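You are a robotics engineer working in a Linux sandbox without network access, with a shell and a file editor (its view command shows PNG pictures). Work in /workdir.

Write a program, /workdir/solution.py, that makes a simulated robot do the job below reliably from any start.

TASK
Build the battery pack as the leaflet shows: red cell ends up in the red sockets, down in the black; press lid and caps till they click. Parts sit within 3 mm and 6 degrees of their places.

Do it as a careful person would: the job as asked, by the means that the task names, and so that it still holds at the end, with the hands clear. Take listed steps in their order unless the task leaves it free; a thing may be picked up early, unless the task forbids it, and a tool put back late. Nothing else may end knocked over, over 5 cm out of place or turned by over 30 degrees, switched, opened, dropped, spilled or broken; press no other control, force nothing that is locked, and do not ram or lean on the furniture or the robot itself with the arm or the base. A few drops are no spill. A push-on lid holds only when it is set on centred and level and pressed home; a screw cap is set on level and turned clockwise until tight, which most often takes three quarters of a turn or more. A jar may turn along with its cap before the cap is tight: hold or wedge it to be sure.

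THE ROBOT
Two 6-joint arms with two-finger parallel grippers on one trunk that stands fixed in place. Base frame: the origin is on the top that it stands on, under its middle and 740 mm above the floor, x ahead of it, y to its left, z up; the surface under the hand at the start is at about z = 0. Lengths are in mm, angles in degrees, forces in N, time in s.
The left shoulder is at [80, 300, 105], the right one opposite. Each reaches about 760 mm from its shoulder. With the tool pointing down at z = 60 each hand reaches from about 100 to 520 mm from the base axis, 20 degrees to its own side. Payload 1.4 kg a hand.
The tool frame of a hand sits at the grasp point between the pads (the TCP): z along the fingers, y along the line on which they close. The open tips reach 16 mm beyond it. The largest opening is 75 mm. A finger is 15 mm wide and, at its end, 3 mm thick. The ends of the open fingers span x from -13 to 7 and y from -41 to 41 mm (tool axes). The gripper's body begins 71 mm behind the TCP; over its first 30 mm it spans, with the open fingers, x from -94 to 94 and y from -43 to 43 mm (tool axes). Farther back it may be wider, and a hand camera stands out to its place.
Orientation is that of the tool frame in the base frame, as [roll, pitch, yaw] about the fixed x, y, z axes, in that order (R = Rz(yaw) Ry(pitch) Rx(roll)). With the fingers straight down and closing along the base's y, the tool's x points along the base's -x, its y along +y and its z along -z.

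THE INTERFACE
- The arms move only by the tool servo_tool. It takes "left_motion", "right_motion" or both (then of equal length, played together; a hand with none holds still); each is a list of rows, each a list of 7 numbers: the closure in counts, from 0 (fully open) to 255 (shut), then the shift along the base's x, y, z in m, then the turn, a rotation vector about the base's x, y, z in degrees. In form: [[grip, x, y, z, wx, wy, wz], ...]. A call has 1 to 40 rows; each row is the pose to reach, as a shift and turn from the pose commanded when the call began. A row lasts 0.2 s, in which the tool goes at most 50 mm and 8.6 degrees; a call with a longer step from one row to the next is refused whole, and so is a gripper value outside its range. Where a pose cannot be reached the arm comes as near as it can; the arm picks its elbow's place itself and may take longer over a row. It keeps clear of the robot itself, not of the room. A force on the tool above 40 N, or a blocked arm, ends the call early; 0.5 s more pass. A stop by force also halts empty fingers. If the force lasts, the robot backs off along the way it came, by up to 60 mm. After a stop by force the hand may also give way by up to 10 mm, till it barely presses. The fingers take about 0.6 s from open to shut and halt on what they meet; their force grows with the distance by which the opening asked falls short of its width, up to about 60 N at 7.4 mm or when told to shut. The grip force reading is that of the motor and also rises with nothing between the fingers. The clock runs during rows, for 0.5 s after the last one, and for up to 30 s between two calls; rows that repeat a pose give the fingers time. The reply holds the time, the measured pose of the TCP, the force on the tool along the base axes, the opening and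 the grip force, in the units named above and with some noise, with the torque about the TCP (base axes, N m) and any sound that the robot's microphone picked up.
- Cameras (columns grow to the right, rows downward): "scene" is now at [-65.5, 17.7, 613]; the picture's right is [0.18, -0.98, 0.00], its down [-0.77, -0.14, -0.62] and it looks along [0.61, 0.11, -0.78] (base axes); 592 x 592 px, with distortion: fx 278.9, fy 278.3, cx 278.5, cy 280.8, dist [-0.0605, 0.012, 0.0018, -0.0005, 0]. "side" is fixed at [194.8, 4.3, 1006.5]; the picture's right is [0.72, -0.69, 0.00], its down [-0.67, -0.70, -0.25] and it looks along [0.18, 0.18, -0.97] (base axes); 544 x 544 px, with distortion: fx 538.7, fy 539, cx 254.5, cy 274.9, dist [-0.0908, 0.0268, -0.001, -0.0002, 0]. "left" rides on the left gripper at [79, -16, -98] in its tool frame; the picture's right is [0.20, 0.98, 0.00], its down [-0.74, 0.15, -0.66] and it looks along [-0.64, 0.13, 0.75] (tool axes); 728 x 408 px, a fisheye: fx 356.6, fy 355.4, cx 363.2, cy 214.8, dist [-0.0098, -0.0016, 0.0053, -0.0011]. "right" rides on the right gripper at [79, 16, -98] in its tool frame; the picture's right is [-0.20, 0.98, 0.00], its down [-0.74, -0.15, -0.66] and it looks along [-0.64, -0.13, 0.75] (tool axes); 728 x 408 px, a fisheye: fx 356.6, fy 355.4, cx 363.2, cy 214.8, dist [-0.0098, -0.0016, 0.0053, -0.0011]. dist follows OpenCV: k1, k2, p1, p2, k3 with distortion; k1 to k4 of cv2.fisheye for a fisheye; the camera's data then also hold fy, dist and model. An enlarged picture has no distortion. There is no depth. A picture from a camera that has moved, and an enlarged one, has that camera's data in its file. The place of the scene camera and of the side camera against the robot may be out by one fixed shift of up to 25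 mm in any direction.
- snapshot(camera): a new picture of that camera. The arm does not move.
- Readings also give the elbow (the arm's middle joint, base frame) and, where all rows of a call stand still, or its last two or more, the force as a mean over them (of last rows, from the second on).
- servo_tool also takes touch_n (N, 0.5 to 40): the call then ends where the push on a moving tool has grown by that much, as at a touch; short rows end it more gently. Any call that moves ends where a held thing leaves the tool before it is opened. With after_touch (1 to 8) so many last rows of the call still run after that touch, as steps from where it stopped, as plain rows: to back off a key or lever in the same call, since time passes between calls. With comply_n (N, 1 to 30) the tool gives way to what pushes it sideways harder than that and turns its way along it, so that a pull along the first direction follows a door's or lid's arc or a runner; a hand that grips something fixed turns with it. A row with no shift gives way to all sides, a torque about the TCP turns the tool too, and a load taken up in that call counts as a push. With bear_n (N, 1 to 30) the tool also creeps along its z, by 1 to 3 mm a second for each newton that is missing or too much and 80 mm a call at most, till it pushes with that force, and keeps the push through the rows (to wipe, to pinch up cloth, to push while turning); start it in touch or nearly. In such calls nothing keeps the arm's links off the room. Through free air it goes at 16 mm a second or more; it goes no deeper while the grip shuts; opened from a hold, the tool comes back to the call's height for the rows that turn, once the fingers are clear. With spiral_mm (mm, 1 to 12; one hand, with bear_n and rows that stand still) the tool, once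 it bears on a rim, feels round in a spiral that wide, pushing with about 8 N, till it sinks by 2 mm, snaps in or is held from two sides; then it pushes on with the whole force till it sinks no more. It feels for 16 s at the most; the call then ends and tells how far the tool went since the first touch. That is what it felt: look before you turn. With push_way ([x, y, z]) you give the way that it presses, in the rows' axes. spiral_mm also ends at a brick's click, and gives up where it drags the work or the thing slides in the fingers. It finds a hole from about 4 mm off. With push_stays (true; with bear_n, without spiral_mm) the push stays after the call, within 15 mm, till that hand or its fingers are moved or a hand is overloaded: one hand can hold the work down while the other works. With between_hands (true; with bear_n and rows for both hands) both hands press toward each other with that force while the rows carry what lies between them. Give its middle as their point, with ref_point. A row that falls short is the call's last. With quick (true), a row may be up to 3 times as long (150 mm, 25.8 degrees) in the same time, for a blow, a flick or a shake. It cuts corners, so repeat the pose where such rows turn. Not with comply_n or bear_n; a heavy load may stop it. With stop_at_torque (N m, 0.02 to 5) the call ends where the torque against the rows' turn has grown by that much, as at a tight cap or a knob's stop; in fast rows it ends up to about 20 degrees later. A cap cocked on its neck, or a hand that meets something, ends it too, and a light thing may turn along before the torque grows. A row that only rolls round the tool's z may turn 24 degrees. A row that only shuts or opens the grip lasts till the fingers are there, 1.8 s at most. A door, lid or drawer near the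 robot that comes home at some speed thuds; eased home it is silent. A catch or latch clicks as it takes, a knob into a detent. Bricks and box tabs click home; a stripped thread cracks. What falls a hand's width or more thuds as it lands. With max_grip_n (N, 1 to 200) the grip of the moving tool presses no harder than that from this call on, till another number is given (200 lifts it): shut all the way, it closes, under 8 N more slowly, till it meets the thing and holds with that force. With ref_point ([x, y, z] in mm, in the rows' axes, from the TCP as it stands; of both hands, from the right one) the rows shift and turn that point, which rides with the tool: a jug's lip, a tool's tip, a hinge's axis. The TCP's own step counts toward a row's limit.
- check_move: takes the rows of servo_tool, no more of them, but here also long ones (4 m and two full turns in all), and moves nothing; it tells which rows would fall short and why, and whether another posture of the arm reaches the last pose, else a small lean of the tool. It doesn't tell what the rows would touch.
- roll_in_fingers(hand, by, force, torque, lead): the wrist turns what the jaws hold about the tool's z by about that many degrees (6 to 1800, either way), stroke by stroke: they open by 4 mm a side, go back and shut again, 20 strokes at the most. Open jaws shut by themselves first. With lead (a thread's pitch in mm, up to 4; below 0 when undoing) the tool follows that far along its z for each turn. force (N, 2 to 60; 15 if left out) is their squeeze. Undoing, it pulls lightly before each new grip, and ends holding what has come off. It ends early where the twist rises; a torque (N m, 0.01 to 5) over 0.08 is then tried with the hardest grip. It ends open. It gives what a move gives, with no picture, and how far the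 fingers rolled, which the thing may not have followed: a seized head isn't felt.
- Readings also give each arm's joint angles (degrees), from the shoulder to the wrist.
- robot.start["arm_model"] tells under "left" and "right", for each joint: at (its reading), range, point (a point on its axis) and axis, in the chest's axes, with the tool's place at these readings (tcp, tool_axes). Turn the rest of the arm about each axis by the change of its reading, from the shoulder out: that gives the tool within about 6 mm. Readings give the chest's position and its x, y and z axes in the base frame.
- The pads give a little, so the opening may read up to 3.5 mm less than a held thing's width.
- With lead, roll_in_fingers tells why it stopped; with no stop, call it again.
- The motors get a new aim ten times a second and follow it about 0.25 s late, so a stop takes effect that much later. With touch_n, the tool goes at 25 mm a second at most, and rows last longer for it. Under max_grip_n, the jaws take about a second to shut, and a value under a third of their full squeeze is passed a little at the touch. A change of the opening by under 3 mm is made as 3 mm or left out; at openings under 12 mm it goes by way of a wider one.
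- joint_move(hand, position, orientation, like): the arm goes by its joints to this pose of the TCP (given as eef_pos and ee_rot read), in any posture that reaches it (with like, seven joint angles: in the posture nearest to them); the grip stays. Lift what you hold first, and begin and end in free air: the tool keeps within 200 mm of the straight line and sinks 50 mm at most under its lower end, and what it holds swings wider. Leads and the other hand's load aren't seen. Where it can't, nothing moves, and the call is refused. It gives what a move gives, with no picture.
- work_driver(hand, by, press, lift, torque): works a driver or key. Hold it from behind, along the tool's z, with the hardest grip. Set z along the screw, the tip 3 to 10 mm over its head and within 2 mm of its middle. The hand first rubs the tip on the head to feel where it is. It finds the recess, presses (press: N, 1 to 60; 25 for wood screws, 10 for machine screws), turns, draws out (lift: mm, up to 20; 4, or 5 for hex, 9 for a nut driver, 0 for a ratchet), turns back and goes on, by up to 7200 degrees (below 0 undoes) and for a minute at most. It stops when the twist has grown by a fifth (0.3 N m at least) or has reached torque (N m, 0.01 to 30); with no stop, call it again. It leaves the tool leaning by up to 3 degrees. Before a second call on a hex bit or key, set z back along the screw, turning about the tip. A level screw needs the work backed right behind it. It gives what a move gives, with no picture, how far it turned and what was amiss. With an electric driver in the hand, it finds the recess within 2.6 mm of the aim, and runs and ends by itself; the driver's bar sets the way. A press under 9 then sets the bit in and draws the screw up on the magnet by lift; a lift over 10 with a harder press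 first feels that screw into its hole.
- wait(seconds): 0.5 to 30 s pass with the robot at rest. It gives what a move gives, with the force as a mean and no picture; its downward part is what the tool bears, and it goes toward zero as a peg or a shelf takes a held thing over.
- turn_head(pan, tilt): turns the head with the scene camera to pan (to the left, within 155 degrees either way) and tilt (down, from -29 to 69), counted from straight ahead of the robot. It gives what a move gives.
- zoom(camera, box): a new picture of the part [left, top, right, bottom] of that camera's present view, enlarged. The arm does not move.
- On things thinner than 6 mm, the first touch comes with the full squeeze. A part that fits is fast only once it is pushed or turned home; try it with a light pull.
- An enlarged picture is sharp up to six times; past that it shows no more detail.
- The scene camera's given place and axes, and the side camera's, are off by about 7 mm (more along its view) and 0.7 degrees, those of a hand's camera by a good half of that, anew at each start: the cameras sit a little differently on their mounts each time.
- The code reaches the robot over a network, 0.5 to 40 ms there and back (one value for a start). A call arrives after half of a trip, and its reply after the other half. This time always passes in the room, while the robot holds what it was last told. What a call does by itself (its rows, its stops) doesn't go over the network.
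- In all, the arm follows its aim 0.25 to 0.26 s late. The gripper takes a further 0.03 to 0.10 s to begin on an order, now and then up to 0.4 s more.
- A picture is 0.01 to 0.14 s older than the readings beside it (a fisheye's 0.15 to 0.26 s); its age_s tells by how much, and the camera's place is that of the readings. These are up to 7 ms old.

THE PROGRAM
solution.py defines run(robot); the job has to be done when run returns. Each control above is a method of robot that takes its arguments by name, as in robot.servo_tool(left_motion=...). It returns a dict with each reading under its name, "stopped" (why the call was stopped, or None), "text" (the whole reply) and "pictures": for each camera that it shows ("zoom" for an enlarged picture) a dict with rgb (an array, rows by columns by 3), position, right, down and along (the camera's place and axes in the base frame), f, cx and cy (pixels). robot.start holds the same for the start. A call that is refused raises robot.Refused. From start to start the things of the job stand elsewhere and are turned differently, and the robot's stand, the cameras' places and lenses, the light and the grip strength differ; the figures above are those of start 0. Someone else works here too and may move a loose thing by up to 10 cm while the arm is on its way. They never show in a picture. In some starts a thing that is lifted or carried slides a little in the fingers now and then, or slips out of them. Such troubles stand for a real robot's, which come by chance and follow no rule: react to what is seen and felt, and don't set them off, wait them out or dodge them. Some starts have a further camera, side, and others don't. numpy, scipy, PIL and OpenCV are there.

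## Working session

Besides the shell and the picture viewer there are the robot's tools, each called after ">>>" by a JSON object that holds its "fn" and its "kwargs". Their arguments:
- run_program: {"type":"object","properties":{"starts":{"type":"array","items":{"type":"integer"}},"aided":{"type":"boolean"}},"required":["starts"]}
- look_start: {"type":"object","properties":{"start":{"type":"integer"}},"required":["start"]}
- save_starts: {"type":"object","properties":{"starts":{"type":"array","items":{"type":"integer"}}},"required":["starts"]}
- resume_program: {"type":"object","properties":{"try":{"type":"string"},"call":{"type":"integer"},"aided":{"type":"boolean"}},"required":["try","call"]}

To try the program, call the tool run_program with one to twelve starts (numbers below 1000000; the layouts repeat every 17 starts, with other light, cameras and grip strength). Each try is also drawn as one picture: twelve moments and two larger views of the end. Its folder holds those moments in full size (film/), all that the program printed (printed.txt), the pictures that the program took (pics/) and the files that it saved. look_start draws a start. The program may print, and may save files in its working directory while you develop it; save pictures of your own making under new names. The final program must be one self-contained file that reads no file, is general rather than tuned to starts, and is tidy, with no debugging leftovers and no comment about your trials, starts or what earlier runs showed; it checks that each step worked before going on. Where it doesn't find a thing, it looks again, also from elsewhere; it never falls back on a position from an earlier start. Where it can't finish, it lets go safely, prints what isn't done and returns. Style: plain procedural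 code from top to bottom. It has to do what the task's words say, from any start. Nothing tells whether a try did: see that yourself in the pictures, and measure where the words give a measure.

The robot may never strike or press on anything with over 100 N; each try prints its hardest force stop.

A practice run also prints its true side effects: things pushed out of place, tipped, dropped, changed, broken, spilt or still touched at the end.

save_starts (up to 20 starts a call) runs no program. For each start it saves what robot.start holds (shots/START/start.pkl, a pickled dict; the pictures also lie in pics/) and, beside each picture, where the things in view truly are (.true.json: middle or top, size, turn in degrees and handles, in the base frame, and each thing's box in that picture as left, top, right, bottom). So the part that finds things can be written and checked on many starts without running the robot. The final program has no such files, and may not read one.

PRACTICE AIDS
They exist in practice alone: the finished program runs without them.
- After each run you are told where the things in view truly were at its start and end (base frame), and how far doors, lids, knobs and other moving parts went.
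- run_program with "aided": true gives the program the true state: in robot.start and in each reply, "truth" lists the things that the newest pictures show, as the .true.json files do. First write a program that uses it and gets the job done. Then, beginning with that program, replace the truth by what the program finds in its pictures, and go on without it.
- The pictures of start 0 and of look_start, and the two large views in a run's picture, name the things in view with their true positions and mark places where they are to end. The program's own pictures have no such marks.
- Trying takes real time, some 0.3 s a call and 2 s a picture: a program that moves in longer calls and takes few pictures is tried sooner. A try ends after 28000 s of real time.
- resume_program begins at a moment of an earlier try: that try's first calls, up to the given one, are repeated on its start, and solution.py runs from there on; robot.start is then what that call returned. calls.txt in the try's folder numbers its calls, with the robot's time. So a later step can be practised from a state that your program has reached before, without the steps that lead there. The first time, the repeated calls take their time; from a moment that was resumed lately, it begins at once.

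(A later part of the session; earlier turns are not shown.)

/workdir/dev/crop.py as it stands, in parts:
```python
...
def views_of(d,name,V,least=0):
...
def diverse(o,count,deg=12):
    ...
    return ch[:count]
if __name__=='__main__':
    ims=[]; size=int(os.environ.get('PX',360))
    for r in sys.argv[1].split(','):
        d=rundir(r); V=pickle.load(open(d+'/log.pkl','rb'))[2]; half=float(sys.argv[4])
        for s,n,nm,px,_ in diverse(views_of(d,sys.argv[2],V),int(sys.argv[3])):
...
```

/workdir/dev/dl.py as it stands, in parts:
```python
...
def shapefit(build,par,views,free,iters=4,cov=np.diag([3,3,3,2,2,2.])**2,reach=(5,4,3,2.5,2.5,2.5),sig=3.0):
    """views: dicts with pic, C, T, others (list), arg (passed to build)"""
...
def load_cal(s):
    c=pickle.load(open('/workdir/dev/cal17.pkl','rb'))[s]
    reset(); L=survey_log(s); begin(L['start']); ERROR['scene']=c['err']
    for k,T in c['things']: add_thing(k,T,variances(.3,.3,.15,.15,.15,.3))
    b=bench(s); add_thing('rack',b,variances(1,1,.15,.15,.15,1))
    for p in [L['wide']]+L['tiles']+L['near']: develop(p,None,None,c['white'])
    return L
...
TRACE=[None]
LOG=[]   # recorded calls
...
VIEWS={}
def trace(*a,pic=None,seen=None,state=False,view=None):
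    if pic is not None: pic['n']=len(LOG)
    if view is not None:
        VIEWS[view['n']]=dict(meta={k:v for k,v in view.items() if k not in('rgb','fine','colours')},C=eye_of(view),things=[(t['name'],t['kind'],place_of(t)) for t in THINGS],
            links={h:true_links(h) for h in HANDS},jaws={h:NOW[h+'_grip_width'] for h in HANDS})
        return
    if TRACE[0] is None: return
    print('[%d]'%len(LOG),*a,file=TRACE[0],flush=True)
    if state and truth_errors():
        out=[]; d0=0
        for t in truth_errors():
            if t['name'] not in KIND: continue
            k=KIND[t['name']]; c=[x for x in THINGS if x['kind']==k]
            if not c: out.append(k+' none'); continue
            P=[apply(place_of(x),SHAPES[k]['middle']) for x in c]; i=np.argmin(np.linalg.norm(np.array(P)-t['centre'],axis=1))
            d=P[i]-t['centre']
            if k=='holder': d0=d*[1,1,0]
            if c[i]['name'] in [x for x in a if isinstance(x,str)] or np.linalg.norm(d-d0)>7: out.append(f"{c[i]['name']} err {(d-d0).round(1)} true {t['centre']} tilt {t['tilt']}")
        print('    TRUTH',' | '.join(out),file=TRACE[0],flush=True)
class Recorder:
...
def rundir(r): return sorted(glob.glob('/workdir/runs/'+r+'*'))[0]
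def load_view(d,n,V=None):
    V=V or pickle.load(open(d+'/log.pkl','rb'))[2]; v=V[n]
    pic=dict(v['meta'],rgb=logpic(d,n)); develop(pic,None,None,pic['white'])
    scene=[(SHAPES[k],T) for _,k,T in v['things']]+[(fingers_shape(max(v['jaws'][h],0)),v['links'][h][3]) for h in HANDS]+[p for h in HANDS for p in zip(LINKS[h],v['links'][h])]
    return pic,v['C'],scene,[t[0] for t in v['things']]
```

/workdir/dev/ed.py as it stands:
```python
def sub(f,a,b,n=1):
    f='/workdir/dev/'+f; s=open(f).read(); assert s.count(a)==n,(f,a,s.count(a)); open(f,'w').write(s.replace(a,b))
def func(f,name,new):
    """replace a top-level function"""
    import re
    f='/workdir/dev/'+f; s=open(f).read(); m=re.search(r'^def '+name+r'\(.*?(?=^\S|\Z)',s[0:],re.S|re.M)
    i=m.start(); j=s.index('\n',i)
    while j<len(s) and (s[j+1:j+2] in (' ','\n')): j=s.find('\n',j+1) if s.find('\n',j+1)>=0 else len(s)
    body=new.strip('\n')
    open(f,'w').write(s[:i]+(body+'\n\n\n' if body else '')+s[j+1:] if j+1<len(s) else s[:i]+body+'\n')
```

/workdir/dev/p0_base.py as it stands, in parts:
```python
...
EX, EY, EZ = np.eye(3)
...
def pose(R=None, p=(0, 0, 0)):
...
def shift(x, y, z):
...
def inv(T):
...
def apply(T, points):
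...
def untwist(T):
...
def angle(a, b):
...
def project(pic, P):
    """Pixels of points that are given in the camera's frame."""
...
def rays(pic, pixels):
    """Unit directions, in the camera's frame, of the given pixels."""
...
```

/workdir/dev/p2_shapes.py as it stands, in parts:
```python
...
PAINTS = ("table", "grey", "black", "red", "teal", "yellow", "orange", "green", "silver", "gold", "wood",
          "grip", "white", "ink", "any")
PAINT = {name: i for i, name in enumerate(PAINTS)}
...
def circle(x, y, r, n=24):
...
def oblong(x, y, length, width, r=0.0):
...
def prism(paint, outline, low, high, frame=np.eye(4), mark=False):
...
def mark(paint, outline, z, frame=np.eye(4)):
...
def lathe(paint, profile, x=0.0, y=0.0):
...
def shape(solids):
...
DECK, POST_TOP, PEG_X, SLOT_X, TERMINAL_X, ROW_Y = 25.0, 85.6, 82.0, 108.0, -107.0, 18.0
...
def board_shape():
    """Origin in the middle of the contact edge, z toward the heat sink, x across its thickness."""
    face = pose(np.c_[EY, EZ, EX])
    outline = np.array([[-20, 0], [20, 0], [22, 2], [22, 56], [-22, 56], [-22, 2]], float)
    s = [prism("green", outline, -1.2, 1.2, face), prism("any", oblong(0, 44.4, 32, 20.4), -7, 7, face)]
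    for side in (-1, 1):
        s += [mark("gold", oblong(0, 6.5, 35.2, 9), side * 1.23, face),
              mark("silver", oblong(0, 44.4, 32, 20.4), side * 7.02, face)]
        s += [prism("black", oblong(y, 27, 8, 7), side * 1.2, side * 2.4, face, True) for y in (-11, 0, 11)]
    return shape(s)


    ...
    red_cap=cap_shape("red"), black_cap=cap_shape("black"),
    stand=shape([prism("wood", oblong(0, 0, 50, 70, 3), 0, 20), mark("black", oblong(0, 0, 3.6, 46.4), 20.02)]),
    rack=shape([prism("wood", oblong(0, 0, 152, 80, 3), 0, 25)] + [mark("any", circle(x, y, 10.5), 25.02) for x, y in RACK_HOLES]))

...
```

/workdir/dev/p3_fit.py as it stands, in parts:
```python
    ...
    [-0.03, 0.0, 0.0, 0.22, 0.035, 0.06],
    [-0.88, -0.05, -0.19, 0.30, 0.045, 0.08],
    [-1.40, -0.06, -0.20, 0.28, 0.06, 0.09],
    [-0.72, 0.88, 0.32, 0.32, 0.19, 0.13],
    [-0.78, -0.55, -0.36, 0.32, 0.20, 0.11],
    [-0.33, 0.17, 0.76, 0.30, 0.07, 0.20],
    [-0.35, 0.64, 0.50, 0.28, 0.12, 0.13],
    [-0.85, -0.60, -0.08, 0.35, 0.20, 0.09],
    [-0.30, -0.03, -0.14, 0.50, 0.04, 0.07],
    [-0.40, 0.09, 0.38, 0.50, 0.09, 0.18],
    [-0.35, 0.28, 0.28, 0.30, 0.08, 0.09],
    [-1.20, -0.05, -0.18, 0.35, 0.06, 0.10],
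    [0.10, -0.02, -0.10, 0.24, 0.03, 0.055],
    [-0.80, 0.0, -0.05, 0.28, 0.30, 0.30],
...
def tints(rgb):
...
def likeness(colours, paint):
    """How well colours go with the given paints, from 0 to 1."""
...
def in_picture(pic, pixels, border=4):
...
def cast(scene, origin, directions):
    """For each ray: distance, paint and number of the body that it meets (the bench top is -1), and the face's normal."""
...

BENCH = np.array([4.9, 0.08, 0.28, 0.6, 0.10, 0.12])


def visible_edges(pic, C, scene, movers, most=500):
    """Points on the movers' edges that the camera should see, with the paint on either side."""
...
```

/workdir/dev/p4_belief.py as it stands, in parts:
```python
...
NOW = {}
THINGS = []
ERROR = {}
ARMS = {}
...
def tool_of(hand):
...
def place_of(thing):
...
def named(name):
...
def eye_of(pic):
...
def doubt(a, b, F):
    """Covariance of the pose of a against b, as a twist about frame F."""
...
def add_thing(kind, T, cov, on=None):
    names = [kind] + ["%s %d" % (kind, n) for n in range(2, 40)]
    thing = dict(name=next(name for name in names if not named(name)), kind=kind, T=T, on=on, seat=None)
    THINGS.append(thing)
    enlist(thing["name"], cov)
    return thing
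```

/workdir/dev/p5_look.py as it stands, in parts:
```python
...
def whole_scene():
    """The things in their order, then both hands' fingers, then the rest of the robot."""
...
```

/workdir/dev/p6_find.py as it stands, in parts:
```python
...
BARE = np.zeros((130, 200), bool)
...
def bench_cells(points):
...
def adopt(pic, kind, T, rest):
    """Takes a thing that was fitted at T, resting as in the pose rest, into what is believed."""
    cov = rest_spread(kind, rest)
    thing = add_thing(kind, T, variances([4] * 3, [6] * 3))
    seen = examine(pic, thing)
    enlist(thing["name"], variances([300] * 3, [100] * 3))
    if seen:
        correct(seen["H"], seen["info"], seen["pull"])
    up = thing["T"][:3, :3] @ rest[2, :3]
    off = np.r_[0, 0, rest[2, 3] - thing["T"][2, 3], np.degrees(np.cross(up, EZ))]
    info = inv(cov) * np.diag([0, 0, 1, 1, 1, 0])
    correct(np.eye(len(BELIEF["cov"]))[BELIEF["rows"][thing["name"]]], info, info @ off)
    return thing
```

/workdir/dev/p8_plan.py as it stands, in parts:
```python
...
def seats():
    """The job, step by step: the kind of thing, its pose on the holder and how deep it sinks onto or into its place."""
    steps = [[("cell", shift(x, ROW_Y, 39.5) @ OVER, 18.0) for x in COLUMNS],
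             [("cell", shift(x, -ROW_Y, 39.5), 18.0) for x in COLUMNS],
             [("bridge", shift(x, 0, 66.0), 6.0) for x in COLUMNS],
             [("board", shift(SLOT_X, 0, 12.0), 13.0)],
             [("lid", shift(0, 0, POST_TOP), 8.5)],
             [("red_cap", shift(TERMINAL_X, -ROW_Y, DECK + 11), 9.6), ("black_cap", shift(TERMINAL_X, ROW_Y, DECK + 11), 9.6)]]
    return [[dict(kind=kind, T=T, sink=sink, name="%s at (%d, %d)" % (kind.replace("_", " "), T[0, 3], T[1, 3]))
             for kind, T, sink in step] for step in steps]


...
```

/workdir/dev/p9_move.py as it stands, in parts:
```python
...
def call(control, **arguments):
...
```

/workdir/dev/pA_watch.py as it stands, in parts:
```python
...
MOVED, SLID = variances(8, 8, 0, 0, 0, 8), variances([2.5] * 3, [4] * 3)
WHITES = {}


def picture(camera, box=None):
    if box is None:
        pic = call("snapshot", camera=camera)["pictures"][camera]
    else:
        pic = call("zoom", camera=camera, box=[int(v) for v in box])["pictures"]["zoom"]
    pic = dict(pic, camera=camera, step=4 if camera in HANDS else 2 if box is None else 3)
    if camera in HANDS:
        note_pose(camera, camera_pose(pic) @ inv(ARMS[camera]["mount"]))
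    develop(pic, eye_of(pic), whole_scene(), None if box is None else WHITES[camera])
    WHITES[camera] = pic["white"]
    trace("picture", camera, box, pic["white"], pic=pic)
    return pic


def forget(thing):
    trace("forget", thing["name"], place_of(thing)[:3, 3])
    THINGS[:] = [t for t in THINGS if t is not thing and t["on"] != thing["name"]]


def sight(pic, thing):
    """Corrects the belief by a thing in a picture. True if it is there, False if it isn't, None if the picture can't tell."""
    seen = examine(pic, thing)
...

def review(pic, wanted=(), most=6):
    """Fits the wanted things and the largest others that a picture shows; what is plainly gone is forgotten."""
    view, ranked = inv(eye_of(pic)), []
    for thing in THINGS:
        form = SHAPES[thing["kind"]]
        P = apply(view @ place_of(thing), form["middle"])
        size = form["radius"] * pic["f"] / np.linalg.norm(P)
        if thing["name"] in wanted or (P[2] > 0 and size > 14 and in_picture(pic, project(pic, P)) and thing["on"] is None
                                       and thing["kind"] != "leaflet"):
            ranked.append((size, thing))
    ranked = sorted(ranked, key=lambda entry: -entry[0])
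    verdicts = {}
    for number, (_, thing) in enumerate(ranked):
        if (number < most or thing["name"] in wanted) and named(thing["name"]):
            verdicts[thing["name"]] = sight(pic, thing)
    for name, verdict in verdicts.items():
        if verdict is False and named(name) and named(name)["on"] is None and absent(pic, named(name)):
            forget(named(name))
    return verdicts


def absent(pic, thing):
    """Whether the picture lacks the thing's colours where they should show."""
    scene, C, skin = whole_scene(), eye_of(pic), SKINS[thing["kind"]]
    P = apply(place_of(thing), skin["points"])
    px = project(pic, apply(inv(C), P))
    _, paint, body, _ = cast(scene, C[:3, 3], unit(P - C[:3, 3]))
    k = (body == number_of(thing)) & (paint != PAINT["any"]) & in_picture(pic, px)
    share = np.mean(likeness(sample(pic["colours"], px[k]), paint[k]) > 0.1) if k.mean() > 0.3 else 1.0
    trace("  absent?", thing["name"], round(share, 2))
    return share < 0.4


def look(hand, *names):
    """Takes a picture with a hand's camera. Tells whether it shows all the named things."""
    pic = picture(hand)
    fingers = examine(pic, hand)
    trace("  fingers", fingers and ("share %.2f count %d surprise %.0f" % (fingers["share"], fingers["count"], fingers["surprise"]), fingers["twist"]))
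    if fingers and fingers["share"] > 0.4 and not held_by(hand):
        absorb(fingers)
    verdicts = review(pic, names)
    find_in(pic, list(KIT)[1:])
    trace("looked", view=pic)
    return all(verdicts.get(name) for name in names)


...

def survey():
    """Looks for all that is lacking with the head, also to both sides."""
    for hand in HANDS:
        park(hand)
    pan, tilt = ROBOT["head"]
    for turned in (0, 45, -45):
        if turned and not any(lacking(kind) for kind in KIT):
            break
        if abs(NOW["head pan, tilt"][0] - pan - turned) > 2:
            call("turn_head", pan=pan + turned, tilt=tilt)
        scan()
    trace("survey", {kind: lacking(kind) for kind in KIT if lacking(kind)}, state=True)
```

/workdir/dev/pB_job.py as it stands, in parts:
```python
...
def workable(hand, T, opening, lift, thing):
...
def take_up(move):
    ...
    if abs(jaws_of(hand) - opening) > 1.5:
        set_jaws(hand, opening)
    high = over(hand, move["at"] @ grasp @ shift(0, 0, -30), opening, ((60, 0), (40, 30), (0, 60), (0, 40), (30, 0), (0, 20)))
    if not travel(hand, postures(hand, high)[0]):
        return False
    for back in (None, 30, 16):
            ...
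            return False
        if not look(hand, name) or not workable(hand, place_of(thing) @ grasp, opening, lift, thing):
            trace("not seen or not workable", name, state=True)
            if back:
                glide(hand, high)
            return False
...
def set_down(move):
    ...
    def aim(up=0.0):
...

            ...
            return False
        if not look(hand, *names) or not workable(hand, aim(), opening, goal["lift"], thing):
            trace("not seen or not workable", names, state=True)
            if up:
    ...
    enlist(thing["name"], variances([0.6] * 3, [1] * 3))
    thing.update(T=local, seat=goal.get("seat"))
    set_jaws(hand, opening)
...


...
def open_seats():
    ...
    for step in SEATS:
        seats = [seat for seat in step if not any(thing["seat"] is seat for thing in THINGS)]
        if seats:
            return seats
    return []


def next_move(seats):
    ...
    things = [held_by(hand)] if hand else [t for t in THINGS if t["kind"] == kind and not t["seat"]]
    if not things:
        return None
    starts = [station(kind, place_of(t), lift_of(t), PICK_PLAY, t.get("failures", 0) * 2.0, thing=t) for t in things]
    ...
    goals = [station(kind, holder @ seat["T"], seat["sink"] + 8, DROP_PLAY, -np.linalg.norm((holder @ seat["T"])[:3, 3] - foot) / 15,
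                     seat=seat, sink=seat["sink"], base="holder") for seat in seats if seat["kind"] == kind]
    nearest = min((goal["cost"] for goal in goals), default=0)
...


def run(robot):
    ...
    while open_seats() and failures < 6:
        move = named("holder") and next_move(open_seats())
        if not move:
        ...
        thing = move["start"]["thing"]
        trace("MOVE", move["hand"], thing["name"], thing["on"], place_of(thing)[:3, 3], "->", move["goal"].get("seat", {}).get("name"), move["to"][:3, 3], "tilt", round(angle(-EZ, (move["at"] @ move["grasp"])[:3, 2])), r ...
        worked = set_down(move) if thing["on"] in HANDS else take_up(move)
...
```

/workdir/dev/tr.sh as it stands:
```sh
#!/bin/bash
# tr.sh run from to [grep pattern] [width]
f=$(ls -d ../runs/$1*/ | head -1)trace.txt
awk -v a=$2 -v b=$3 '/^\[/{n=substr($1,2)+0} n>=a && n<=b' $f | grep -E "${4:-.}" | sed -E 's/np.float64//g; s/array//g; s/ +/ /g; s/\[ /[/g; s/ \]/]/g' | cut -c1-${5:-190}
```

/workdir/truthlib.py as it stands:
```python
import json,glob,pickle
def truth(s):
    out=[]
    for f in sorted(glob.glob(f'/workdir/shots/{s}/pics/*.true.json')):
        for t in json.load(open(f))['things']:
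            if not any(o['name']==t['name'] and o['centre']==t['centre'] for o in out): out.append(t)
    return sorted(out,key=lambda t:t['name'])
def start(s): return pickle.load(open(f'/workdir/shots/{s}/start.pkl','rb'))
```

View /tmp/a.png

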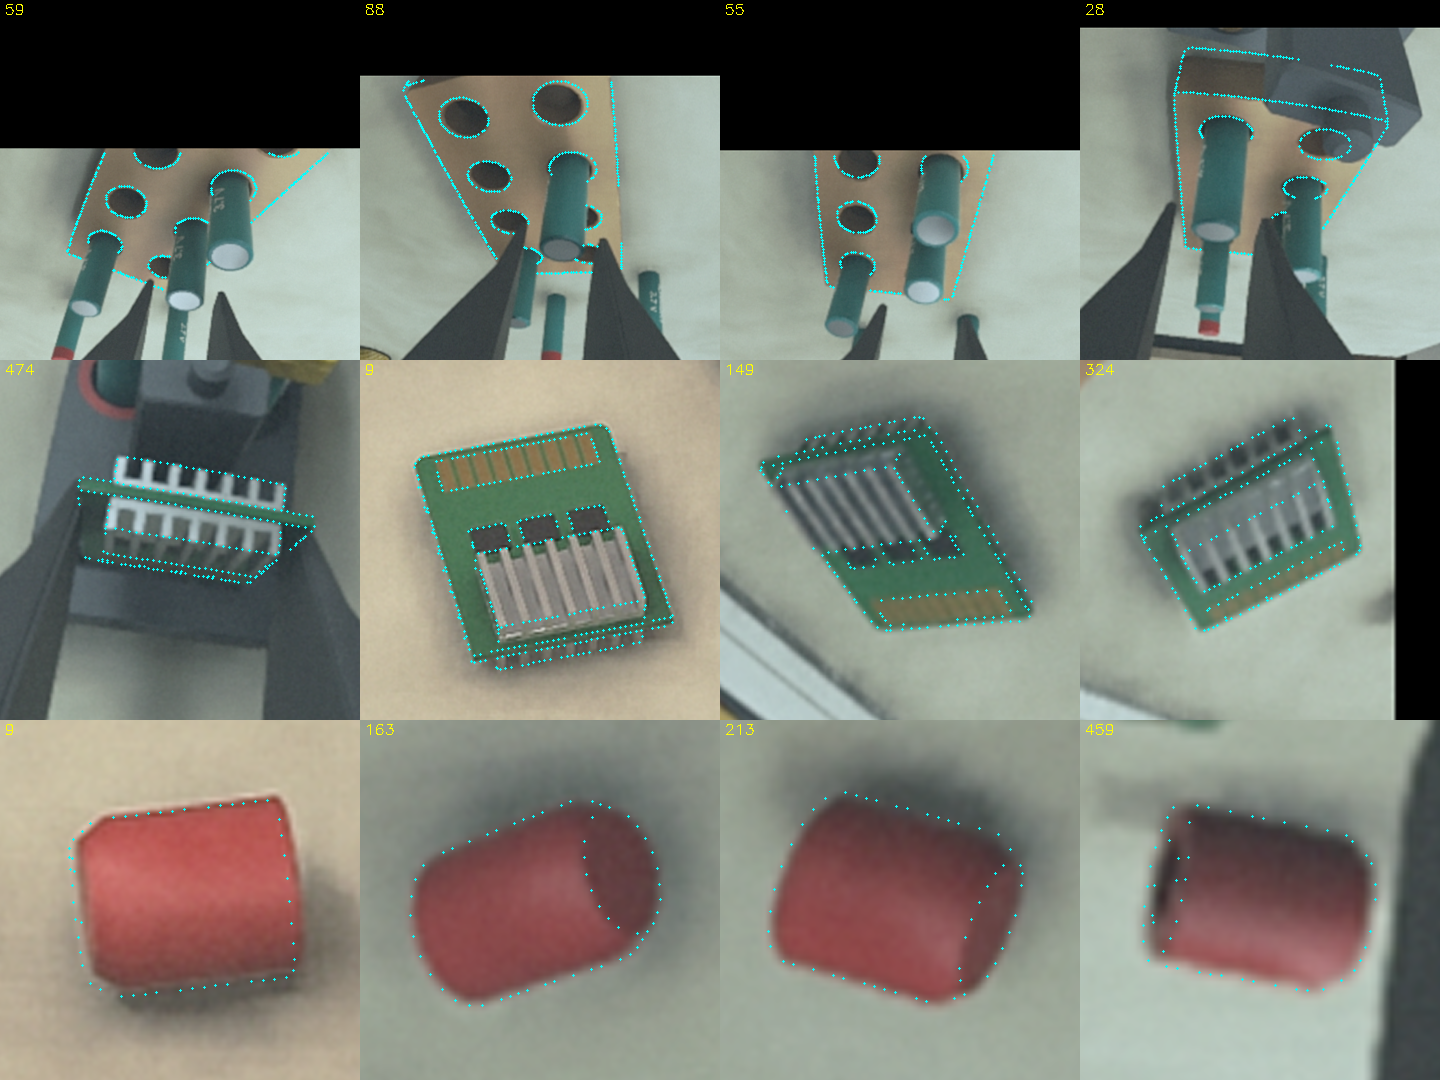

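```bash
cd /workdir/dev; cat > t16.py <<'E'
from crop import *
def getviews(runs,name,count,least=0.6,deg=6):
    vs=[]
    for r in runs.split(','):
        d=rundir(r); V=pickle.load(open(d+'/log.pkl','rb'))[2]
        for s,n,nm,px,_ in diverse(views_of(d,name,V,least),count,deg):
            pic,C,scene,names=load_view(d,n,V); i=names.index(nm)
            if abs(pic['white'][0]-4.9)>0.45: continue
            vs.append(dict(pic=pic,C=C,T=scene[i][1],others=scene[:i]+scene[i+1:],n=n))
    return vs
def rack(p,a): return shape([prism("wood", oblong(0, 0, p['L'], p['W'], p['c']), 0, p['H'])] + [mark("black", circle(x*p['px'], y*p['py'], p['r']), p['H']+.02) for x in(-1.5,-.5,.5,1.5) for y in(-.5,.5)])
def stand(p,a): return shape([prism("wood", oblong(0, 0, p['L'], p['W'], p['c']), 0, p['H']), mark("black", oblong(0, 0, p['sw'], p['sl']), p['H']+.02)])
def cap(p,a): return shape([lathe(a, [(p['r']-p['c0'], -p['h']),(p['r'], p['c0']-p['h']), (p['r'], p['h']-p['c']), (p['r']-p['cr'], p['h'])]), mark("black", circle(0, 0, p['hole']), -p['h']-.02)])
def board(p,a):
    face = pose(np.c_[EY, EZ, EX])
    s = [prism("green", oblong(0,28,44,56,p['c']), -p['t'], p['t'], face)]+[prism("silver", oblong(y*p['pitch'], p['z'], p['fin'], p['len']), -p['h'], p['h'], face) for y in range(-3,4)]
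    for side in (-1, 1):
        s += [mark("gold", oblong(0, 6.5, 35.2, 9), side * (p['t']+.03), face)]
        s += [prism("black", oblong(y, p['cz'], 8, p['cl']), side * p['t'], side * p['ch'], face, True) for y in (-11, 0, 11)]
    return shape(s)
if __name__=='__main__':
    c=np.diag([2,2,.4,.3,.3,1.5])**2
    print([ (t['name'],t['size']) for t in truth(8)][:2],[t for t in truth(8) if 'cap' in t['name']])
    p=dict(L=152,W=80,H=25,c=3,px=36,py=40,r=10.5); shapefit(rack,p,getviews('016','rack',24),list(p),cov=c)
    p=dict(L=50,W=70,H=20,c=3,sw=3.6,sl=46.4); shapefit(stand,p,getviews('016','stand',20),list(p),cov=c)
    p=dict(c=2,t=1.2,pitch=5,z=44.4,fin=2,len=20.4,h=7,cz=27,cl=7,ch=2.4); shapefit(board,p,getviews('016','board',20),list(p),cov=np.diag([1,1,1,1,1,1.])**2,reach=(2.5,2,2,2),sig=1)
E
python t16.py
```

```text
[('balancer board', [14.0, 44.0, 56.0]), ('cell holder', [248.0, 72.0, 96.0])] [{'name': 'red terminal cap', 'centre': [477.0, 136.0, 9.0], 'size': [18.0, 18.0, 22.0], 'yaw': -162.0, 'tilt': 89, 'foot_top_z': [0.0, 18.0], 'box': [125, 125, 159, 152]}]
0 15 share 0.527 rms 0.846
1 15 share 0.647 rms 0.534
2 16 share 0.651 rms 0.418
3 15 share 0.686 rms 0.367
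{'L': '153.04±0.35', 'W': '83.32±0.10', 'H': '21.87±0.13', 'c': '3.70±0.32', 'px': '36.56±0.08', 'py': '39.59±0.09', 'r': '10.08±0.04'}
0 10 share 0.834 rms 0.394
1 10 share 0.83 rms 0.285
2 10 share 0.832 rms 0.274
3 10 share 0.83 rms 0.259
{'L': '49.97±0.15', 'W': '69.89±0.19', 'H': '19.58±0.13', 'c': '2.10±0.27', 'sw': '3.82±0.15', 'sl': '46.69±0.67'}
0 10 share 0.67 rms 0.421
1 10 share 0.662 rms 0.35
2 10 share 0.663 rms 0.346
3 10 share 0.665 rms 0.348
{'c': '1.81±0.48', 't': '1.22±0.06', 'pitch': '5.07±0.02', 'z': '44.48±0.18', 'fin': '1.73±0.08', 'len': '20.48±0.33', 'h': '7.07±0.10', 'cz': '26.74±0.25', 'cl': '7.49±0.36', 'ch': '1.80±0.22'}
```

```bash
cd /workdir/dev; python - <<'E'
from ed import *
sub('p2_shapes.py','''    outline = np.array([[-20, 0], [20, 0], [22, 2], [22, 56], [-22, 56], [-22, 2]], float)
    s = [prism("green", outline, -1.2, 1.2, face), prism("any", oblong(0, 44.4, 32, 20.4), -7, 7, face)]
    for side in (-1, 1):
        s += [mark("gold", oblong(0, 6.5, 35.2, 9), side * 1.23, face),
              mark("silver", oblong(0, 44.4, 32, 20.4), side * 7.02, face)]
        s += [prism("black", oblong(y, 27, 8, 7), side * 1.2, side * 2.4, face, True) for y in (-11, 0, 11)]
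''','''    s = [prism("green", oblong(0, 28, 44, 56, 2), -1.2, 1.2, face)]
    s += [prism("silver", oblong(5.05 * y, 44.5, 1.8, 20.4), -7, 7, face) for y in range(-3, 4)]
    for side in (-1, 1):
        s += [mark("gold", oblong(0, 6.5, 35.2, 9), side * 1.23, face)]
        s += [prism("black", oblong(y, 26.8, 8, 7.4), side * 1.2, side * 2, face, True) for y in (-11, 0, 11)]
''')
sub('p2_shapes.py','oblong(0, 0, 50, 70, 3), 0, 20), mark("black", oblong(0, 0, 3.6, 46.4), 20.02)','oblong(0, 0, 50, 70, 2), 0, 20), mark("black", oblong(0, 0, 3.8, 46.7), 20.02)')
sub('p2_shapes.py','oblong(0, 0, 152, 80, 3), 0, 25)] + [mark("any", circle(x, y, 10.5), 25.02)','oblong(0, 0, 152, 84, 4), 0, 22)] + [mark("any", circle(x, y, 10), 22.02)')
sub('p8_plan.py','shift(x, 0, 66.0), 6.0)','shift(x, 0, 63.0), 9.0)')
sub('p8_plan.py','shift(SLOT_X, 0, 12.0), 13.0)','shift(SLOT_X, 0, 7.0), 18.0)')
E
cat > t17.py <<'E'
# colour statistics of paints in logged views
from dl import *
acc={}; whites={}
for r in sys.argv[1].split(','):
  for d in sorted(glob.glob('/workdir/runs/'+r+'*')):
    V=pickle.load(open(d+'/log.pkl','rb'))[2]
    for n in list(V)[::int(sys.argv[2])]:
        pic,C,scene,names=load_view(d,n,V); cam='scene' if pic['camera']=='scene' else 'hand'
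        whites.setdefault((d[-11:],pic['camera']),[]).append(pic['white'])
        h,w=pic['rgb'].shape[:2]; g=np.mgrid[0:h:3,0:w:3]; px=g[::-1].reshape(2,-1).T
        dep,paint,body,_=cast(scene,C[:3,3],rays(pic,px)@C[:3,:3].T)
        P=paint.reshape(g.shape[1:]).astype(np.uint8); k=np.ones((3,3),np.uint8); pure=((cv2.erode(P,k)==P)&(cv2.dilate(P,k)==P)).ravel()&in_picture(pic,px)&(dep<(350 if cam=='hand' else 900))
        for p in np.unique(paint[pure]):
            c=pic['colours'][px[:,1],px[:,0]][pure&(paint==p)]
            if len(c)>8: acc.setdefault((PAINTS[p],cam),[]).append(c[np.random.randint(len(c),size=200)])
for k,w in whites.items(): print(k,np.median(w,0),np.percentile(w,[5,95],axis=0).T.ravel())
for (p,cam),c in sorted(acc.items()):
    c=np.vstack(c); m=np.median(c,0); s=(np.percentile(c,90,0)-np.percentile(c,10,0))/2.56
    print(p,cam,len(c)//200,m,s,'table:',COLOURS[PAINT[p]],'like %.2f'%likeness(c,PAINT[p]).mean())
E
python t17.py 016 2 | sed -E 's/ +/ /g; s/\[ /[/g; s/ \]/]/g'; python t16.py | tail -15 | head -5
```

```text
('/016_start8', 'scene') [5.16 0.07 0.23] [5.14 5.17 0.07 0.07 0.23 0.23]
('/016_start8', 'left') [4.95 -0.09 0.07] [4.82 5.04 -0.1 -0.08 0.06 0.08]
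('/016_start8', 'right') [5.02 0.08 0.23] [4.98 5.06 0.08 0.08 0.22 0.23]
any hand 54 [-1.14 -0.05 -0.16] [0.63 0.04 0.07] table: [-0.6 0. 0. 0.8 0.3 0.4] like 0.79
any scene 15 [-0.62 -0.02 -0.09] [0.54 0.11 0.15] table: [-0.6 0. 0. 0.8 0.3 0.4] like 0.82
black hand 36 [-1.09 -0.08 -0.21] [0.48 0.16 0.14] table: [-1.4 -0.06 -0.2 0.28 0.06 0.09] like 0.47
black scene 6 [-1.16 -0.06 -0.19] [0.29 0.1 0.3] table: [-1.4 -0.06 -0.2 0.28 0.06 0.09] like 0.60
gold hand 4 [-0.68 0.11 0.33] [0.06 0.12 0.08] table: [-0.4 0.09 0.38 0.5 0.09 0.18] like 0.78
gold scene 2 [-0.77 0.05 0.28] [0.05 0.11 0.06] table: [-0.4 0.09 0.38 0.5 0.09 0.18] like 0.59
green hand 15 [-0.87 -0.54 -0.1] [0.12 0.19 0.04] table: [-0.85 -0.6 -0.08 0.35 0.2 0.09] like 0.72
green scene 2 [-0.94 -0.6 -0.1] [0.06 0.03 0.02] table: [-0.85 -0.6 -0.08 0.35 0.2 0.09] like 0.94
grey hand 37 [-0.9 -0.08 -0.22] [0.27 0.02 0.03] table: [-0.88 -0.05 -0.19 0.3 0.04 0.08] like 0.67
grey scene 6 [-0.86 -0.06 -0.2] [0.22 0.07 0.27] table: [-0.88 -0.05 -0.19 0.3 0.04 0.08] like 0.72
grip hand 54 [-1.14 -0.05 -0.16] [0.11 0.02 0.03] table: [-1.2 -0.05 -0.18 0.35 0.06 0.1] like 0.89
grip scene 2 [-0.05 -0.01 -0.07] [0.41 0.02 0.04] table: [-1.2 -0.05 -0.18 0.35 0.06 0.1] like 0.33
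ink hand 18 [-0.31 -0.04 -0.12] [0.3 0.12 0.19] table: [-0.8 0. -0.05 0.28 0.3 0.3] like 0.42
ink scene 2 [-0.44 -0.03 -0.11] [0.08 0.1 0.12] table: [-0.8 0. -0.05 0.28 0.3 0.3] like 0.61
orange hand 30 [-0.47 0.51 0.37] [0.35 0.15 0.14] table: [-0.35 0.64 0.5 0.28 0.12 0.13] like 0.43
orange scene 5 [-0.59 0.56 0.37] [0.13 0.09 0.1] table: [-0.35 0.64 0.5 0.28 0.12 0.13] like 0.49
red hand 42 [-0.8 0.78 0.25] [0.25 0.2 0.12] table: [-0.72 0.88 0.32 0.32 0.19 0.13] like 0.67
red scene 4 [-0.74 0.79 0.28] [0.19 0.11 0.05] table: [-0.72 0.88 0.32 0.32 0.19 0.13] like 0.77
silver hand 37 [-0.49 -0.04 -0.15] [0.19 0.02 0.02] table: [-0.3 -0.03 -0.14 0.5 0.04 0.07] like 0.82
silver scene 1 [-0.62 -0.04 -0.16] [0.03 0.01 0.01] table: [-0.3 -0.03 -0.14 0.5 0.04 0.07] like 0.82
table hand 54 [0.06 -0.01 -0.02] [0.17 0.02 0.03] table: [-0.03 0. 0. 0.22 0.04 0.06] like 0.73
table scene 24 [-0.14 0. 0.] [0.43 0.08 0.08] table: [-0.03 0. 0. 0.22 0.04 0.06] like 0.58
teal hand 46 [-0.92 -0.55 -0.4] [0.23 0.12 0.06] table: [-0.78 -0.55 -0.36 0.32 0.2 0.11] like 0.72
teal scene 3 [-0.87 -0.49 -0.35] [0.1 0.21 0.05] table: [-0.78 -0.55 -0.36 0.32 0.2 0.11] like 0.64
white hand 31 [0.26 -0.05 -0.15] [0.22 0.01 0.02] table: [0.1 -0.02 -0.1 0.24 0.03 0.06] like 0.57
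white scene 5 [0.22 -0.04 -0.13] [0.16 0.01 0.02] table: [0.1 -0.02 -0.1 0.24 0.03 0.06] like 0.73
wood hand 42 [-0.25 0.22 0.27] [0.35 0.05 0.07] table: [-0.35 0.28 0.28 0.3 0.08 0.09] like 0.60
wood scene 8 [-0.32 0.25 0.28] [0.33 0.05 0.07] table: [-0.35 0.28 0.28 0.3 0.08 0.09] like 0.75
yellow hand 26 [-0.44 0.15 0.63] [0.32 0.04 0.13] table: [-0.33 0.17 0.76 0.3 0.07 0.2] like 0.61
yellow scene 6 [-0.35 0.16 0.67] [0.24 0.03 0.1] table: [-0.33 0.17 0.76 0.3 0.07 0.2] like 0.73
0 15 share 0.527 rms 0.846
1 15 share 0.647 rms 0.534
2 16 share 0.651 rms 0.418
3 15 share 0.686 rms 0.367
{'L': '153.04±0.35', 'W': '83.32±0.10', 'H': '21.87±0.13', 'c': '3.70±0.32', 'px': '36.56±0.08', 'py': '39.59±0.09', 'r': '10.08±0.04'}
```

```bash
cd /workdir/dev; python - <<'E'
from ed import *
for a,b in [('[-0.88, -0.05, -0.19, 0.30, 0.045, 0.08]','[-0.88, -0.06, -0.20, 0.30, 0.045, 0.08]'),('[-1.40, -0.06, -0.20, 0.28, 0.06, 0.09]','[-1.35, -0.06, -0.20, 0.30, 0.06, 0.09]'),
  ('[-0.72, 0.88, 0.32,','[-0.75, 0.84, 0.30,'),('[-0.78, -0.55, -0.36,','[-0.83, -0.55, -0.37,'),('[-0.33, 0.17, 0.76, 0.30,','[-0.37, 0.16, 0.71, 0.32,'),
  ('[-0.35, 0.64, 0.50, 0.28, 0.12, 0.13]','[-0.40, 0.59, 0.45, 0.30, 0.13, 0.14]'),('[-0.35, 0.28, 0.28, 0.30,','[-0.32, 0.26, 0.28, 0.32,'),
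  ('[0.10, -0.02, -0.10,','[0.14, -0.03, -0.115,'),('[-0.30, -0.03, -0.14, 0.50,','[-0.35, -0.03, -0.14, 0.50,')]: sub('p3_fit.py',a,b)
func('p3_fit.py','develop','''
def develop(pic, white):
    """Adds to a picture its colours relative to that of the bench top."""
    pic["fine"] = cv2.GaussianBlur(pic["rgb"].astype(np.float32), (0, 0), 0.7)
    pic["white"], pic["colours"] = white, tints(pic["fine"]) - white.astype(np.float32)
    return pic
''')
sub('p3_fit.py','BENCH = np.array([4.9, 0.08, 0.28, 0.6, 0.10, 0.12])\n\n\n','')
sub('dl.py',"develop(pic,None,None,pic['white'])","develop(pic,pic['white'])")
sub('dl.py',"develop(p,None,None,c['white'])","develop(p,c['white'])")
sub('pA_watch.py','WHITES = {}\n','''BENCH = np.array([4.9, 0.06, 0.24, 0.6, 0.12, 0.14])
WHITES = dict(scene=[], left=[], right=[])


def bench_colour(pic):
    """The commonest colour where a picture should show the bench top."""
    C, (h, w) = eye_of(pic), pic["rgb"].shape[:2]
    px = np.mgrid[8:w:14, 8:h:14].reshape(2, -1).T
    px = px[in_picture(pic, px)]
    d = rays(pic, px) @ C[:3, :3].T
    depth, paint = cast(whole_scene(), C[:3, 3], d)[:2]
    ground = C[:3, 3] + d * depth[:, None]
    c = tints(cv2.blur(pic["rgb"], (3, 3))[px[:, 1], px[:, 0]])
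    weight = (paint == PAINT["table"]) * (np.linalg.norm(ground[:, :2] - [330, 0], axis=1) < 600) * (1 + 9 * BARE[bench_cells(ground)])
    weight = (weight + 0.02) * (np.exp(-0.5 * np.sum(((c - BENCH[:3]) / BENCH[3:]) ** 2, 1)) + 1e-9)
    close = np.exp(-0.5 * np.sum(((c[:, None] - c[::3]) / [0.12, 0.025, 0.035]) ** 2, -1)) * weight[:, None]
    best = close[:, close.sum(0).argmax()]
    return best @ c / best.sum()
''')
sub('pA_watch.py','''    develop(pic, eye_of(pic), whole_scene(), None if box is None else WHITES[camera])
    WHITES[camera] = pic["white"]
''','''    if box is None:
        WHITES[camera].append(bench_colour(pic))
    develop(pic, np.median(WHITES[camera], 0))
''')
func('pA_watch.py','forget','''
def forget(thing):
    """Drops a thing from what is believed. What sits on the holder is kept aside till that is found again."""
    trace("forget", thing["name"], place_of(thing)[:3, 3])
    ASIDE.extend(t for t in THINGS if t["on"] == thing["name"] and t["seat"])
    THINGS[:] = [t for t in THINGS if t is not thing and t["on"] != thing["name"]]
''')
sub('p4_belief.py','THINGS = []\n','THINGS, ASIDE = [], []\n')
sub('p4_belief.py','next(name for name in names if not named(name))','next(name for name in names if all(t["name"] != name for t in THINGS + ASIDE))')
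sub('p6_find.py','for thing in THINGS)\n\n\ndef bench_cells','for thing in THINGS + ASIDE)\n\n\ndef bench_cells')
sub('p6_find.py','''info, info @ off)
    return thing''','''info, info @ off)
    while kind == "holder" and ASIDE:
        THINGS.append(ASIDE.pop())
    return thing''')
sub('pB_job.py','thing.update(T=local, seat=goal.get("seat"))','thing.update(T=local, seat=goal.get("seat"))')
sub('pB_job.py','thing["seat"] is seat for thing in THINGS','thing["seat"] == seat["name"] for thing in THINGS + ASIDE')
sub('pB_job.py','seat=seat, sink','seat=seat["name"], sink')
sub('pB_job.py','move["goal"].get("seat", {}).get("name")','move["goal"].get("seat")')
sub('pB_job.py','''    if not things:
        return None''','''    if not things or all(seat["kind"] != kind for seat in seats):
        return None''')
sub('pB_job.py','''    survey()
    failures = 0
''','''    survey()
    work()


def work():
    failures = 0
''')
sub('pB_job.py','''        move = named("holder") and''','''        trace("state", keep=True)
        move = named("holder") and''')
sub('dl.py',"def trace(*a,pic=None,seen=None,state=False,view=None):\n","""STATES={}
KEPT=('NOW','THINGS','ASIDE','ERROR','ARMS','BELIEF','BARE','WHITES','MEMORY')
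def trace(*a,pic=None,seen=None,state=False,view=None,keep=False):
    if keep:
        NOW.pop('pictures',None)
        STATES[len(LOG)]=pickle.dumps({**{k:globals()[k] for k in KEPT if k in globals()},'head':ROBOT['head']}); return
""")
func('dl.py','dev_run','''
def restore(d,n):
    S=pickle.loads(pickle.load(open(d+'/log.pkl','rb'))[3][n]); ROBOT['head']=S.pop('head')
    for k,v in S.items():
        g=globals()[k]
        if isinstance(g,dict): g.clear(); g.update(v)
        else: g[:]=v
def dev_run(robot,resume=None):
    import time,traceback
    TRACE[0]=open('trace.txt','w'); t0=time.time()
    try:
        if resume:
            restore(rundir(resume[0]),resume[1]); ROBOT['robot']=Recorder(robot); LOG.extend([('none',{},{'pictures':{}})]*resume[1]); work()
        else: run(Recorder(robot))
    except Exception: print(traceback.format_exc()[-700:])
    pickle.dump((robot.start,LOG,VIEWS,STATES),open('log.pkl','wb'))
    print('calls',len(LOG),'real',round(time.time()-t0),'clock',NOW.get('clock'))
''')
E
python -c "import dl"
```

```text
(no output)
```

>>> {"fn": "run_program", "kwargs": {"starts": [0], "aided": true}}

```text
start 0: the program ran to its end; ended at 814 s after 479 calls; force stops 0; side effects: bp lid is still touched; picture: runs/017_start0/film.png
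truly, at the start (base frame, mm): cell holder middle [369.0, 173.0, 48.0], turned 117.0 degrees; pack cell middle [728.0, 426.0, 33.0], turned -130.0 degrees; pack cell middle [453.0, 355.0, 33.0], turned 53.0 degrees; pack cell middle [428.0, 298.0, 33.0], turned -42.0 degrees; pack cell middle [482.0, 311.0, 33.0], turned 83.0 degrees; pack cell middle [592.0, 271.0, 38.0], turned -131.0 degrees; pack cell middle [538.0, 271.0, 38.0], turned -131.0 degrees; pack cell middle [514.0, 244.0, 38.0], turned -131.0 degrees; pack cell middle [521.0, 190.0, 38.0], turned -131.0 degrees; contact bridge middle [341.0, -115.0, 12.0], turned -4.0 degrees; contact bridge middle [158.0, 232.0, 12.0], turned 112.0 degrees; contact bridge middle [186.0, 118.0, 12.0], turned -44.0 degrees; contact bridge middle [143.0, -64.0, 12.0], turned 130.0 degrees; balancer board middle [226.0, 307.0, 7.0], turned 99.0 degrees; pack lid middle [371.0, 442.0, 5.0], turned 72.0 degrees; red terminal cap middle [201.0, -35.0, 9.0], turned -48.0 degrees
truly, at the end (base frame, mm): cell holder middle [369.0, 173.0, 48.0], turned 117.0 degrees; pack cell middle [362.0, 226.0, 40.0], turned -127.0 degrees; pack cell middle [392.0, 165.0, 40.0], turned -32.0 degrees; pack cell middle [408.0, 135.0, 40.0], turned 149.0 degrees; pack cell middle [377.0, 196.0, 40.0], turned 13.0 degrees; pack cell middle [330.0, 210.0, 40.0], turned -86.0 degrees; pack cell middle [345.0, 180.0, 40.0], turned 103.0 degrees; pack cell middle [376.0, 119.0, 40.0], turned -159.0 degrees; pack cell middle [360.0, 149.0, 40.0], turned -174.0 degrees; contact bridge middle [361.0, 188.0, 75.0], turned 117.0 degrees; contact bridge middle [346.0, 218.0, 75.0], turned 117.0 degrees; contact bridge middle [376.0, 158.0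, 75.0], turned 116.0 degrees; contact bridge middle [392.0, 127.0, 75.0], turned -64.0 degrees; balancer board middle [320.0, 269.0, 35.0], turned -63.0 degrees; pack lid middle [225.0, 500.0, 325.0], turned 51.0 degrees; red terminal cap middle [201.0, -35.0, 9.0], turned -48.0 degrees
Not done: ['lid at (0, 0)']
calls 479 real 765 clock 814.5
```

```bash
cd /workdir/dev; ./tr.sh 017 0 600 "MOVE|\] lower|not seen|forget|survey|pressed" 150 | awk '/MOVE/ && $0 !~ /(cell|bridge)/ || /not seen|forget|survey/ || (/lower/ && substr($1,2)+0>290)' | head -60
```

```text
[14] survey {}
[296] lower 11.0 left 12.0 [0.2 0.3 0.7]
[297] lower -1.5 left -1.2 [-0.7 -0.6 1.8]
[327] lower -1.5 left 0.3 [1.2 -1.2 4.1]
[359] lower -1.5 left 0.3 [4.4 -2.5 5.]
[392] lower -1.5 left 0.4 [-0.5 -0.1 2.8]
[422] lower -1.5 left 0.4 [4. -1. 5.3]
[425] MOVE left board None [225.73 281.28 6.88] -> board at (108, 0) [315.74 270.7 6.98] tilt 35 55 grasp [-11.69 0. 43.74]
[437] MOVE left board left [226.46 281.21 18.74] -> board at (108, 0) [315.71 270.69 6.98] tilt 35 55 grasp [-12.53 -0. 43.14]
[448] lower 11.0 left 12.4 [-0.2 -0.7 1.1]
[449] lower -1.5 left 0.2 [-0.2 -0.4 2.4]
[452] MOVE left lid None [365.65 443.85 -0.11] -> lid at (0, 0) [363.99 174.07 85.52] tilt 10 10 grasp [-1.74 0. 20.35]
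[463] MOVE left lid left [366.58 443.73 9.18] -> lid at (0, 0) [363.99 174.08 85.52] tilt 10 10 grasp [-1.8 -0. 20.23]
[467] not seen or not workable ['lid', 'holder']
[467] MOVE left lid left [364.07 172.25 114.45] -> lid at (0, 0) [364. 174.1 85.52] tilt 10 10 grasp [-1.75 0.08 19.95]
[469] not seen or not workable ['lid', 'holder']
[469] MOVE left lid left [364.02 172.49 113.14] -> lid at (0, 0) [364. 174.1 85.52] tilt 10 10 grasp [-1.73 0.12 19.9]
[471] not seen or not workable ['lid', 'holder']
[471] MOVE left lid left [363.91 172.52 113.19] -> lid at (0, 0) [364.01 174.1 85.52] tilt 10 10 grasp [-1.71 0.13 19.87]
[473] not seen or not workable ['lid', 'holder']
[473] MOVE left lid left [363.82 172.61 112.78] -> lid at (0, 0) [364.01 174.11 85.52] tilt 10 10 grasp [-1.7 0.15 19.86]
[475] not seen or not workable ['lid', 'holder']
[475] MOVE left lid left [363.83 172.62 112.81] -> lid at (0, 0) [364.01 174.11 85.53] tilt 10 10 grasp [-1.7 0.15 19.85]
[477] not seen or not workable ['lid', 'holder']
```

```bash
cd /workdir/dev; ./tr.sh 017 467 467 "sight|again" ; python show.py 017 467 462; ls /tmp/a.png
```

```text
[467] sight lid share 0.90 count 154 surprise 2 [-0.1 -0.29 0.4 -0.25 -0.04 -0.22]
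[467] sight rack share 0.93 count 195 surprise 4 [1.7 0.5 -0.07 0.07 -0.02 0.26]
[467] sight stand share 0.87 count 88 surprise 2 [-0.88 -0.39 -1.63 0.08 -0.1 -0.08]
/tmp/a.png
```

View /tmp/a.png

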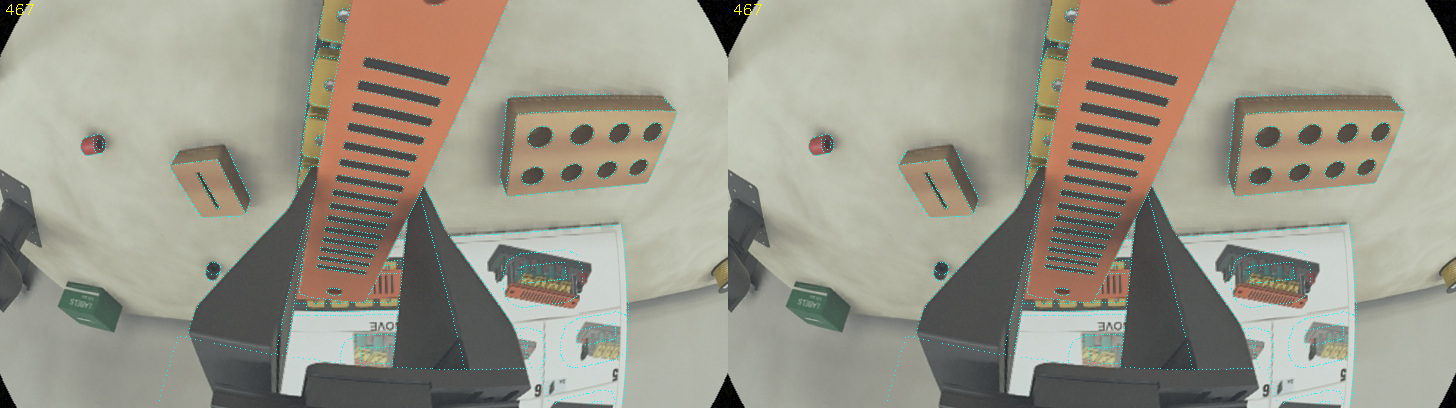

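```bash
cd /workdir/dev; python - <<'E'
from ed import *
sub('pA_watch.py','''        WHITES[camera].append(bench_colour(pic))
''','''        WHITES[camera].append(bench_colour(pic))
        MEMORY[camera] = dict(pic)
''')
sub('pA_watch.py','WHITES = dict(scene=[], left=[], right=[])\n','WHITES = dict(scene=[], left=[], right=[])\nMEMORY = {}\n')
func('pA_watch.py','review','''
def review(pic, wanted=(), most=6):
    """Fits the wanted things and the largest others that a picture shows; what is plainly gone is forgotten."""
    view, ranked = inv(eye_of(pic)), []
    for thing in THINGS:
        form = SHAPES[thing["kind"]]
        P = apply(view @ place_of(thing), form["middle"])
        size = form["radius"] * pic["f"] / np.linalg.norm(P)
        if thing["name"] in wanted or (P[2] > 0 and size > 14 and in_picture(pic, project(pic, P)) and thing["kind"] != "leaflet"
                                       and not (thing["seat"] and thing["kind"] == "cell")):
            ranked.append((size, thing))
    verdicts = {}
    for _, thing in sorted(ranked, key=lambda entry: -entry[0]):
        if thing["name"] in wanted or sum(v is not None for v in verdicts.values()) < most:
            verdicts[thing["name"]] = sight(pic, thing)
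    for name, verdict in verdicts.items():
        if verdict is False and named(name) and named(name)["on"] is None and absent(pic, named(name)):
            forget(named(name))
    return verdicts
''')
sub('pA_watch.py','''    return all(verdicts.get(name) for name in names)
''','''    return verdicts


def look_from_head(point, radius, *names):
    """Takes an enlarged picture of what is round a point with the head's camera."""
    for turned in (False, True):
        wide = MEMORY.get("scene") or picture("scene")
        P = apply(inv(eye_of(wide)), point)
        px, half = project(wide, P), np.clip(1.15 * radius * wide["f"] / np.linalg.norm(P), 50, 130)
        if turned or (P[2] > 0 and in_picture(wide, px, half)):
            break
        way = point - eye_of(wide)[:3, 3]
        turn_head(np.degrees(np.arctan2(point[1], point[0] + 100)), np.clip(90 - angle(way, -EZ), 30, 68))
    px = np.clip(px, half, np.array(wide["rgb"].shape[1::-1]) - half)
    pic = picture("scene", np.r_[px - half, px + half])
    verdicts = review(pic, names, 4)
    trace("looked", view=pic)
    return verdicts


def turn_head(pan, tilt):
    if np.abs(np.subtract(NOW["head pan, tilt"], (pan, tilt))).max() > 2:
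        call("turn_head", pan=float(np.clip(pan, -150, 150)), tilt=float(tilt))
        MEMORY.pop("scene", None)
''')
sub('pA_watch.py','Tells whether it shows all the named things.','Tells what it shows of the named things.')
sub('pA_watch.py','''        if abs(NOW["head pan, tilt"][0] - pan - turned) > 2:
            call("turn_head", pan=pan + turned, tilt=tilt)
''','''        turn_head(pan + turned, tilt)
''')
sub('pB_job.py','if not look(hand, name) or','if not look(hand, name)[name] or')
sub('pB_job.py','''        if not look(hand, *names) or not workable(hand, aim(), opening, goal["lift"], thing):
''','''        verdicts = look(hand, *names)
        if up and base and named(base) and thing["kind"] not in ("cell", "bridge"):
            trace("doubt", np.sqrt(np.diag(doubt(thing["name"], base, place_of(thing)))), np.round(untwist(inv(tool_of(hand)) @ aim(up)), 1))
            look_from_head(place_of(thing)[:3, 3], 40 + SHAPES[thing["kind"]]["radius"], *names)
            trace("doubt", np.sqrt(np.diag(doubt(thing["name"], base, place_of(thing)))), np.round(untwist(inv(tool_of(hand)) @ aim(up)), 1))
        if False in verdicts.values() and any(verdicts[name] is False for name in names) or not workable(hand, aim(), opening, goal["lift"], thing):
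''')
sub('dl.py',"        NOW.pop('pictures',None)\n","        NOW.pop('pictures',None); [MEMORY.pop(h,None) for h in HANDS]\n")
E
cat > res.sh <<'E'
#!/bin/bash
# res.sh [run call] : write the dev solution.py
if [ -n "$1" ]; then R=",('$1',$2)"; fi
cat > /workdir/solution.py <<F
import sys; sys.path.insert(0,'/workdir/dev')
import dl
def run(robot): dl.dev_run(robot$R)
F
E
chmod +x res.sh; ./res.sh 017 463; sed -n 461,465p ../runs/017_start0/calls.txt; python -c "
from dl import *
print(list(pickle.load(open(rundir('017')+'/log.pkl','rb'))[3]))"
```

```text
461 776.0 s servo_tool
462 778.5 s servo_tool
463 779.9 s servo_tool
464 785.6 s servo_tool
465 791.1 s servo_tool
[14, 28, 46, 58, 77, 92, 113, 125, 140, 156, 175, 189, 205, 220, 236, 249, 270, 283, 300, 311, 330, 344, 362, 376, 395, 406, 425, 437, 452, 463, 467, 469, 471, 473, 475]
```

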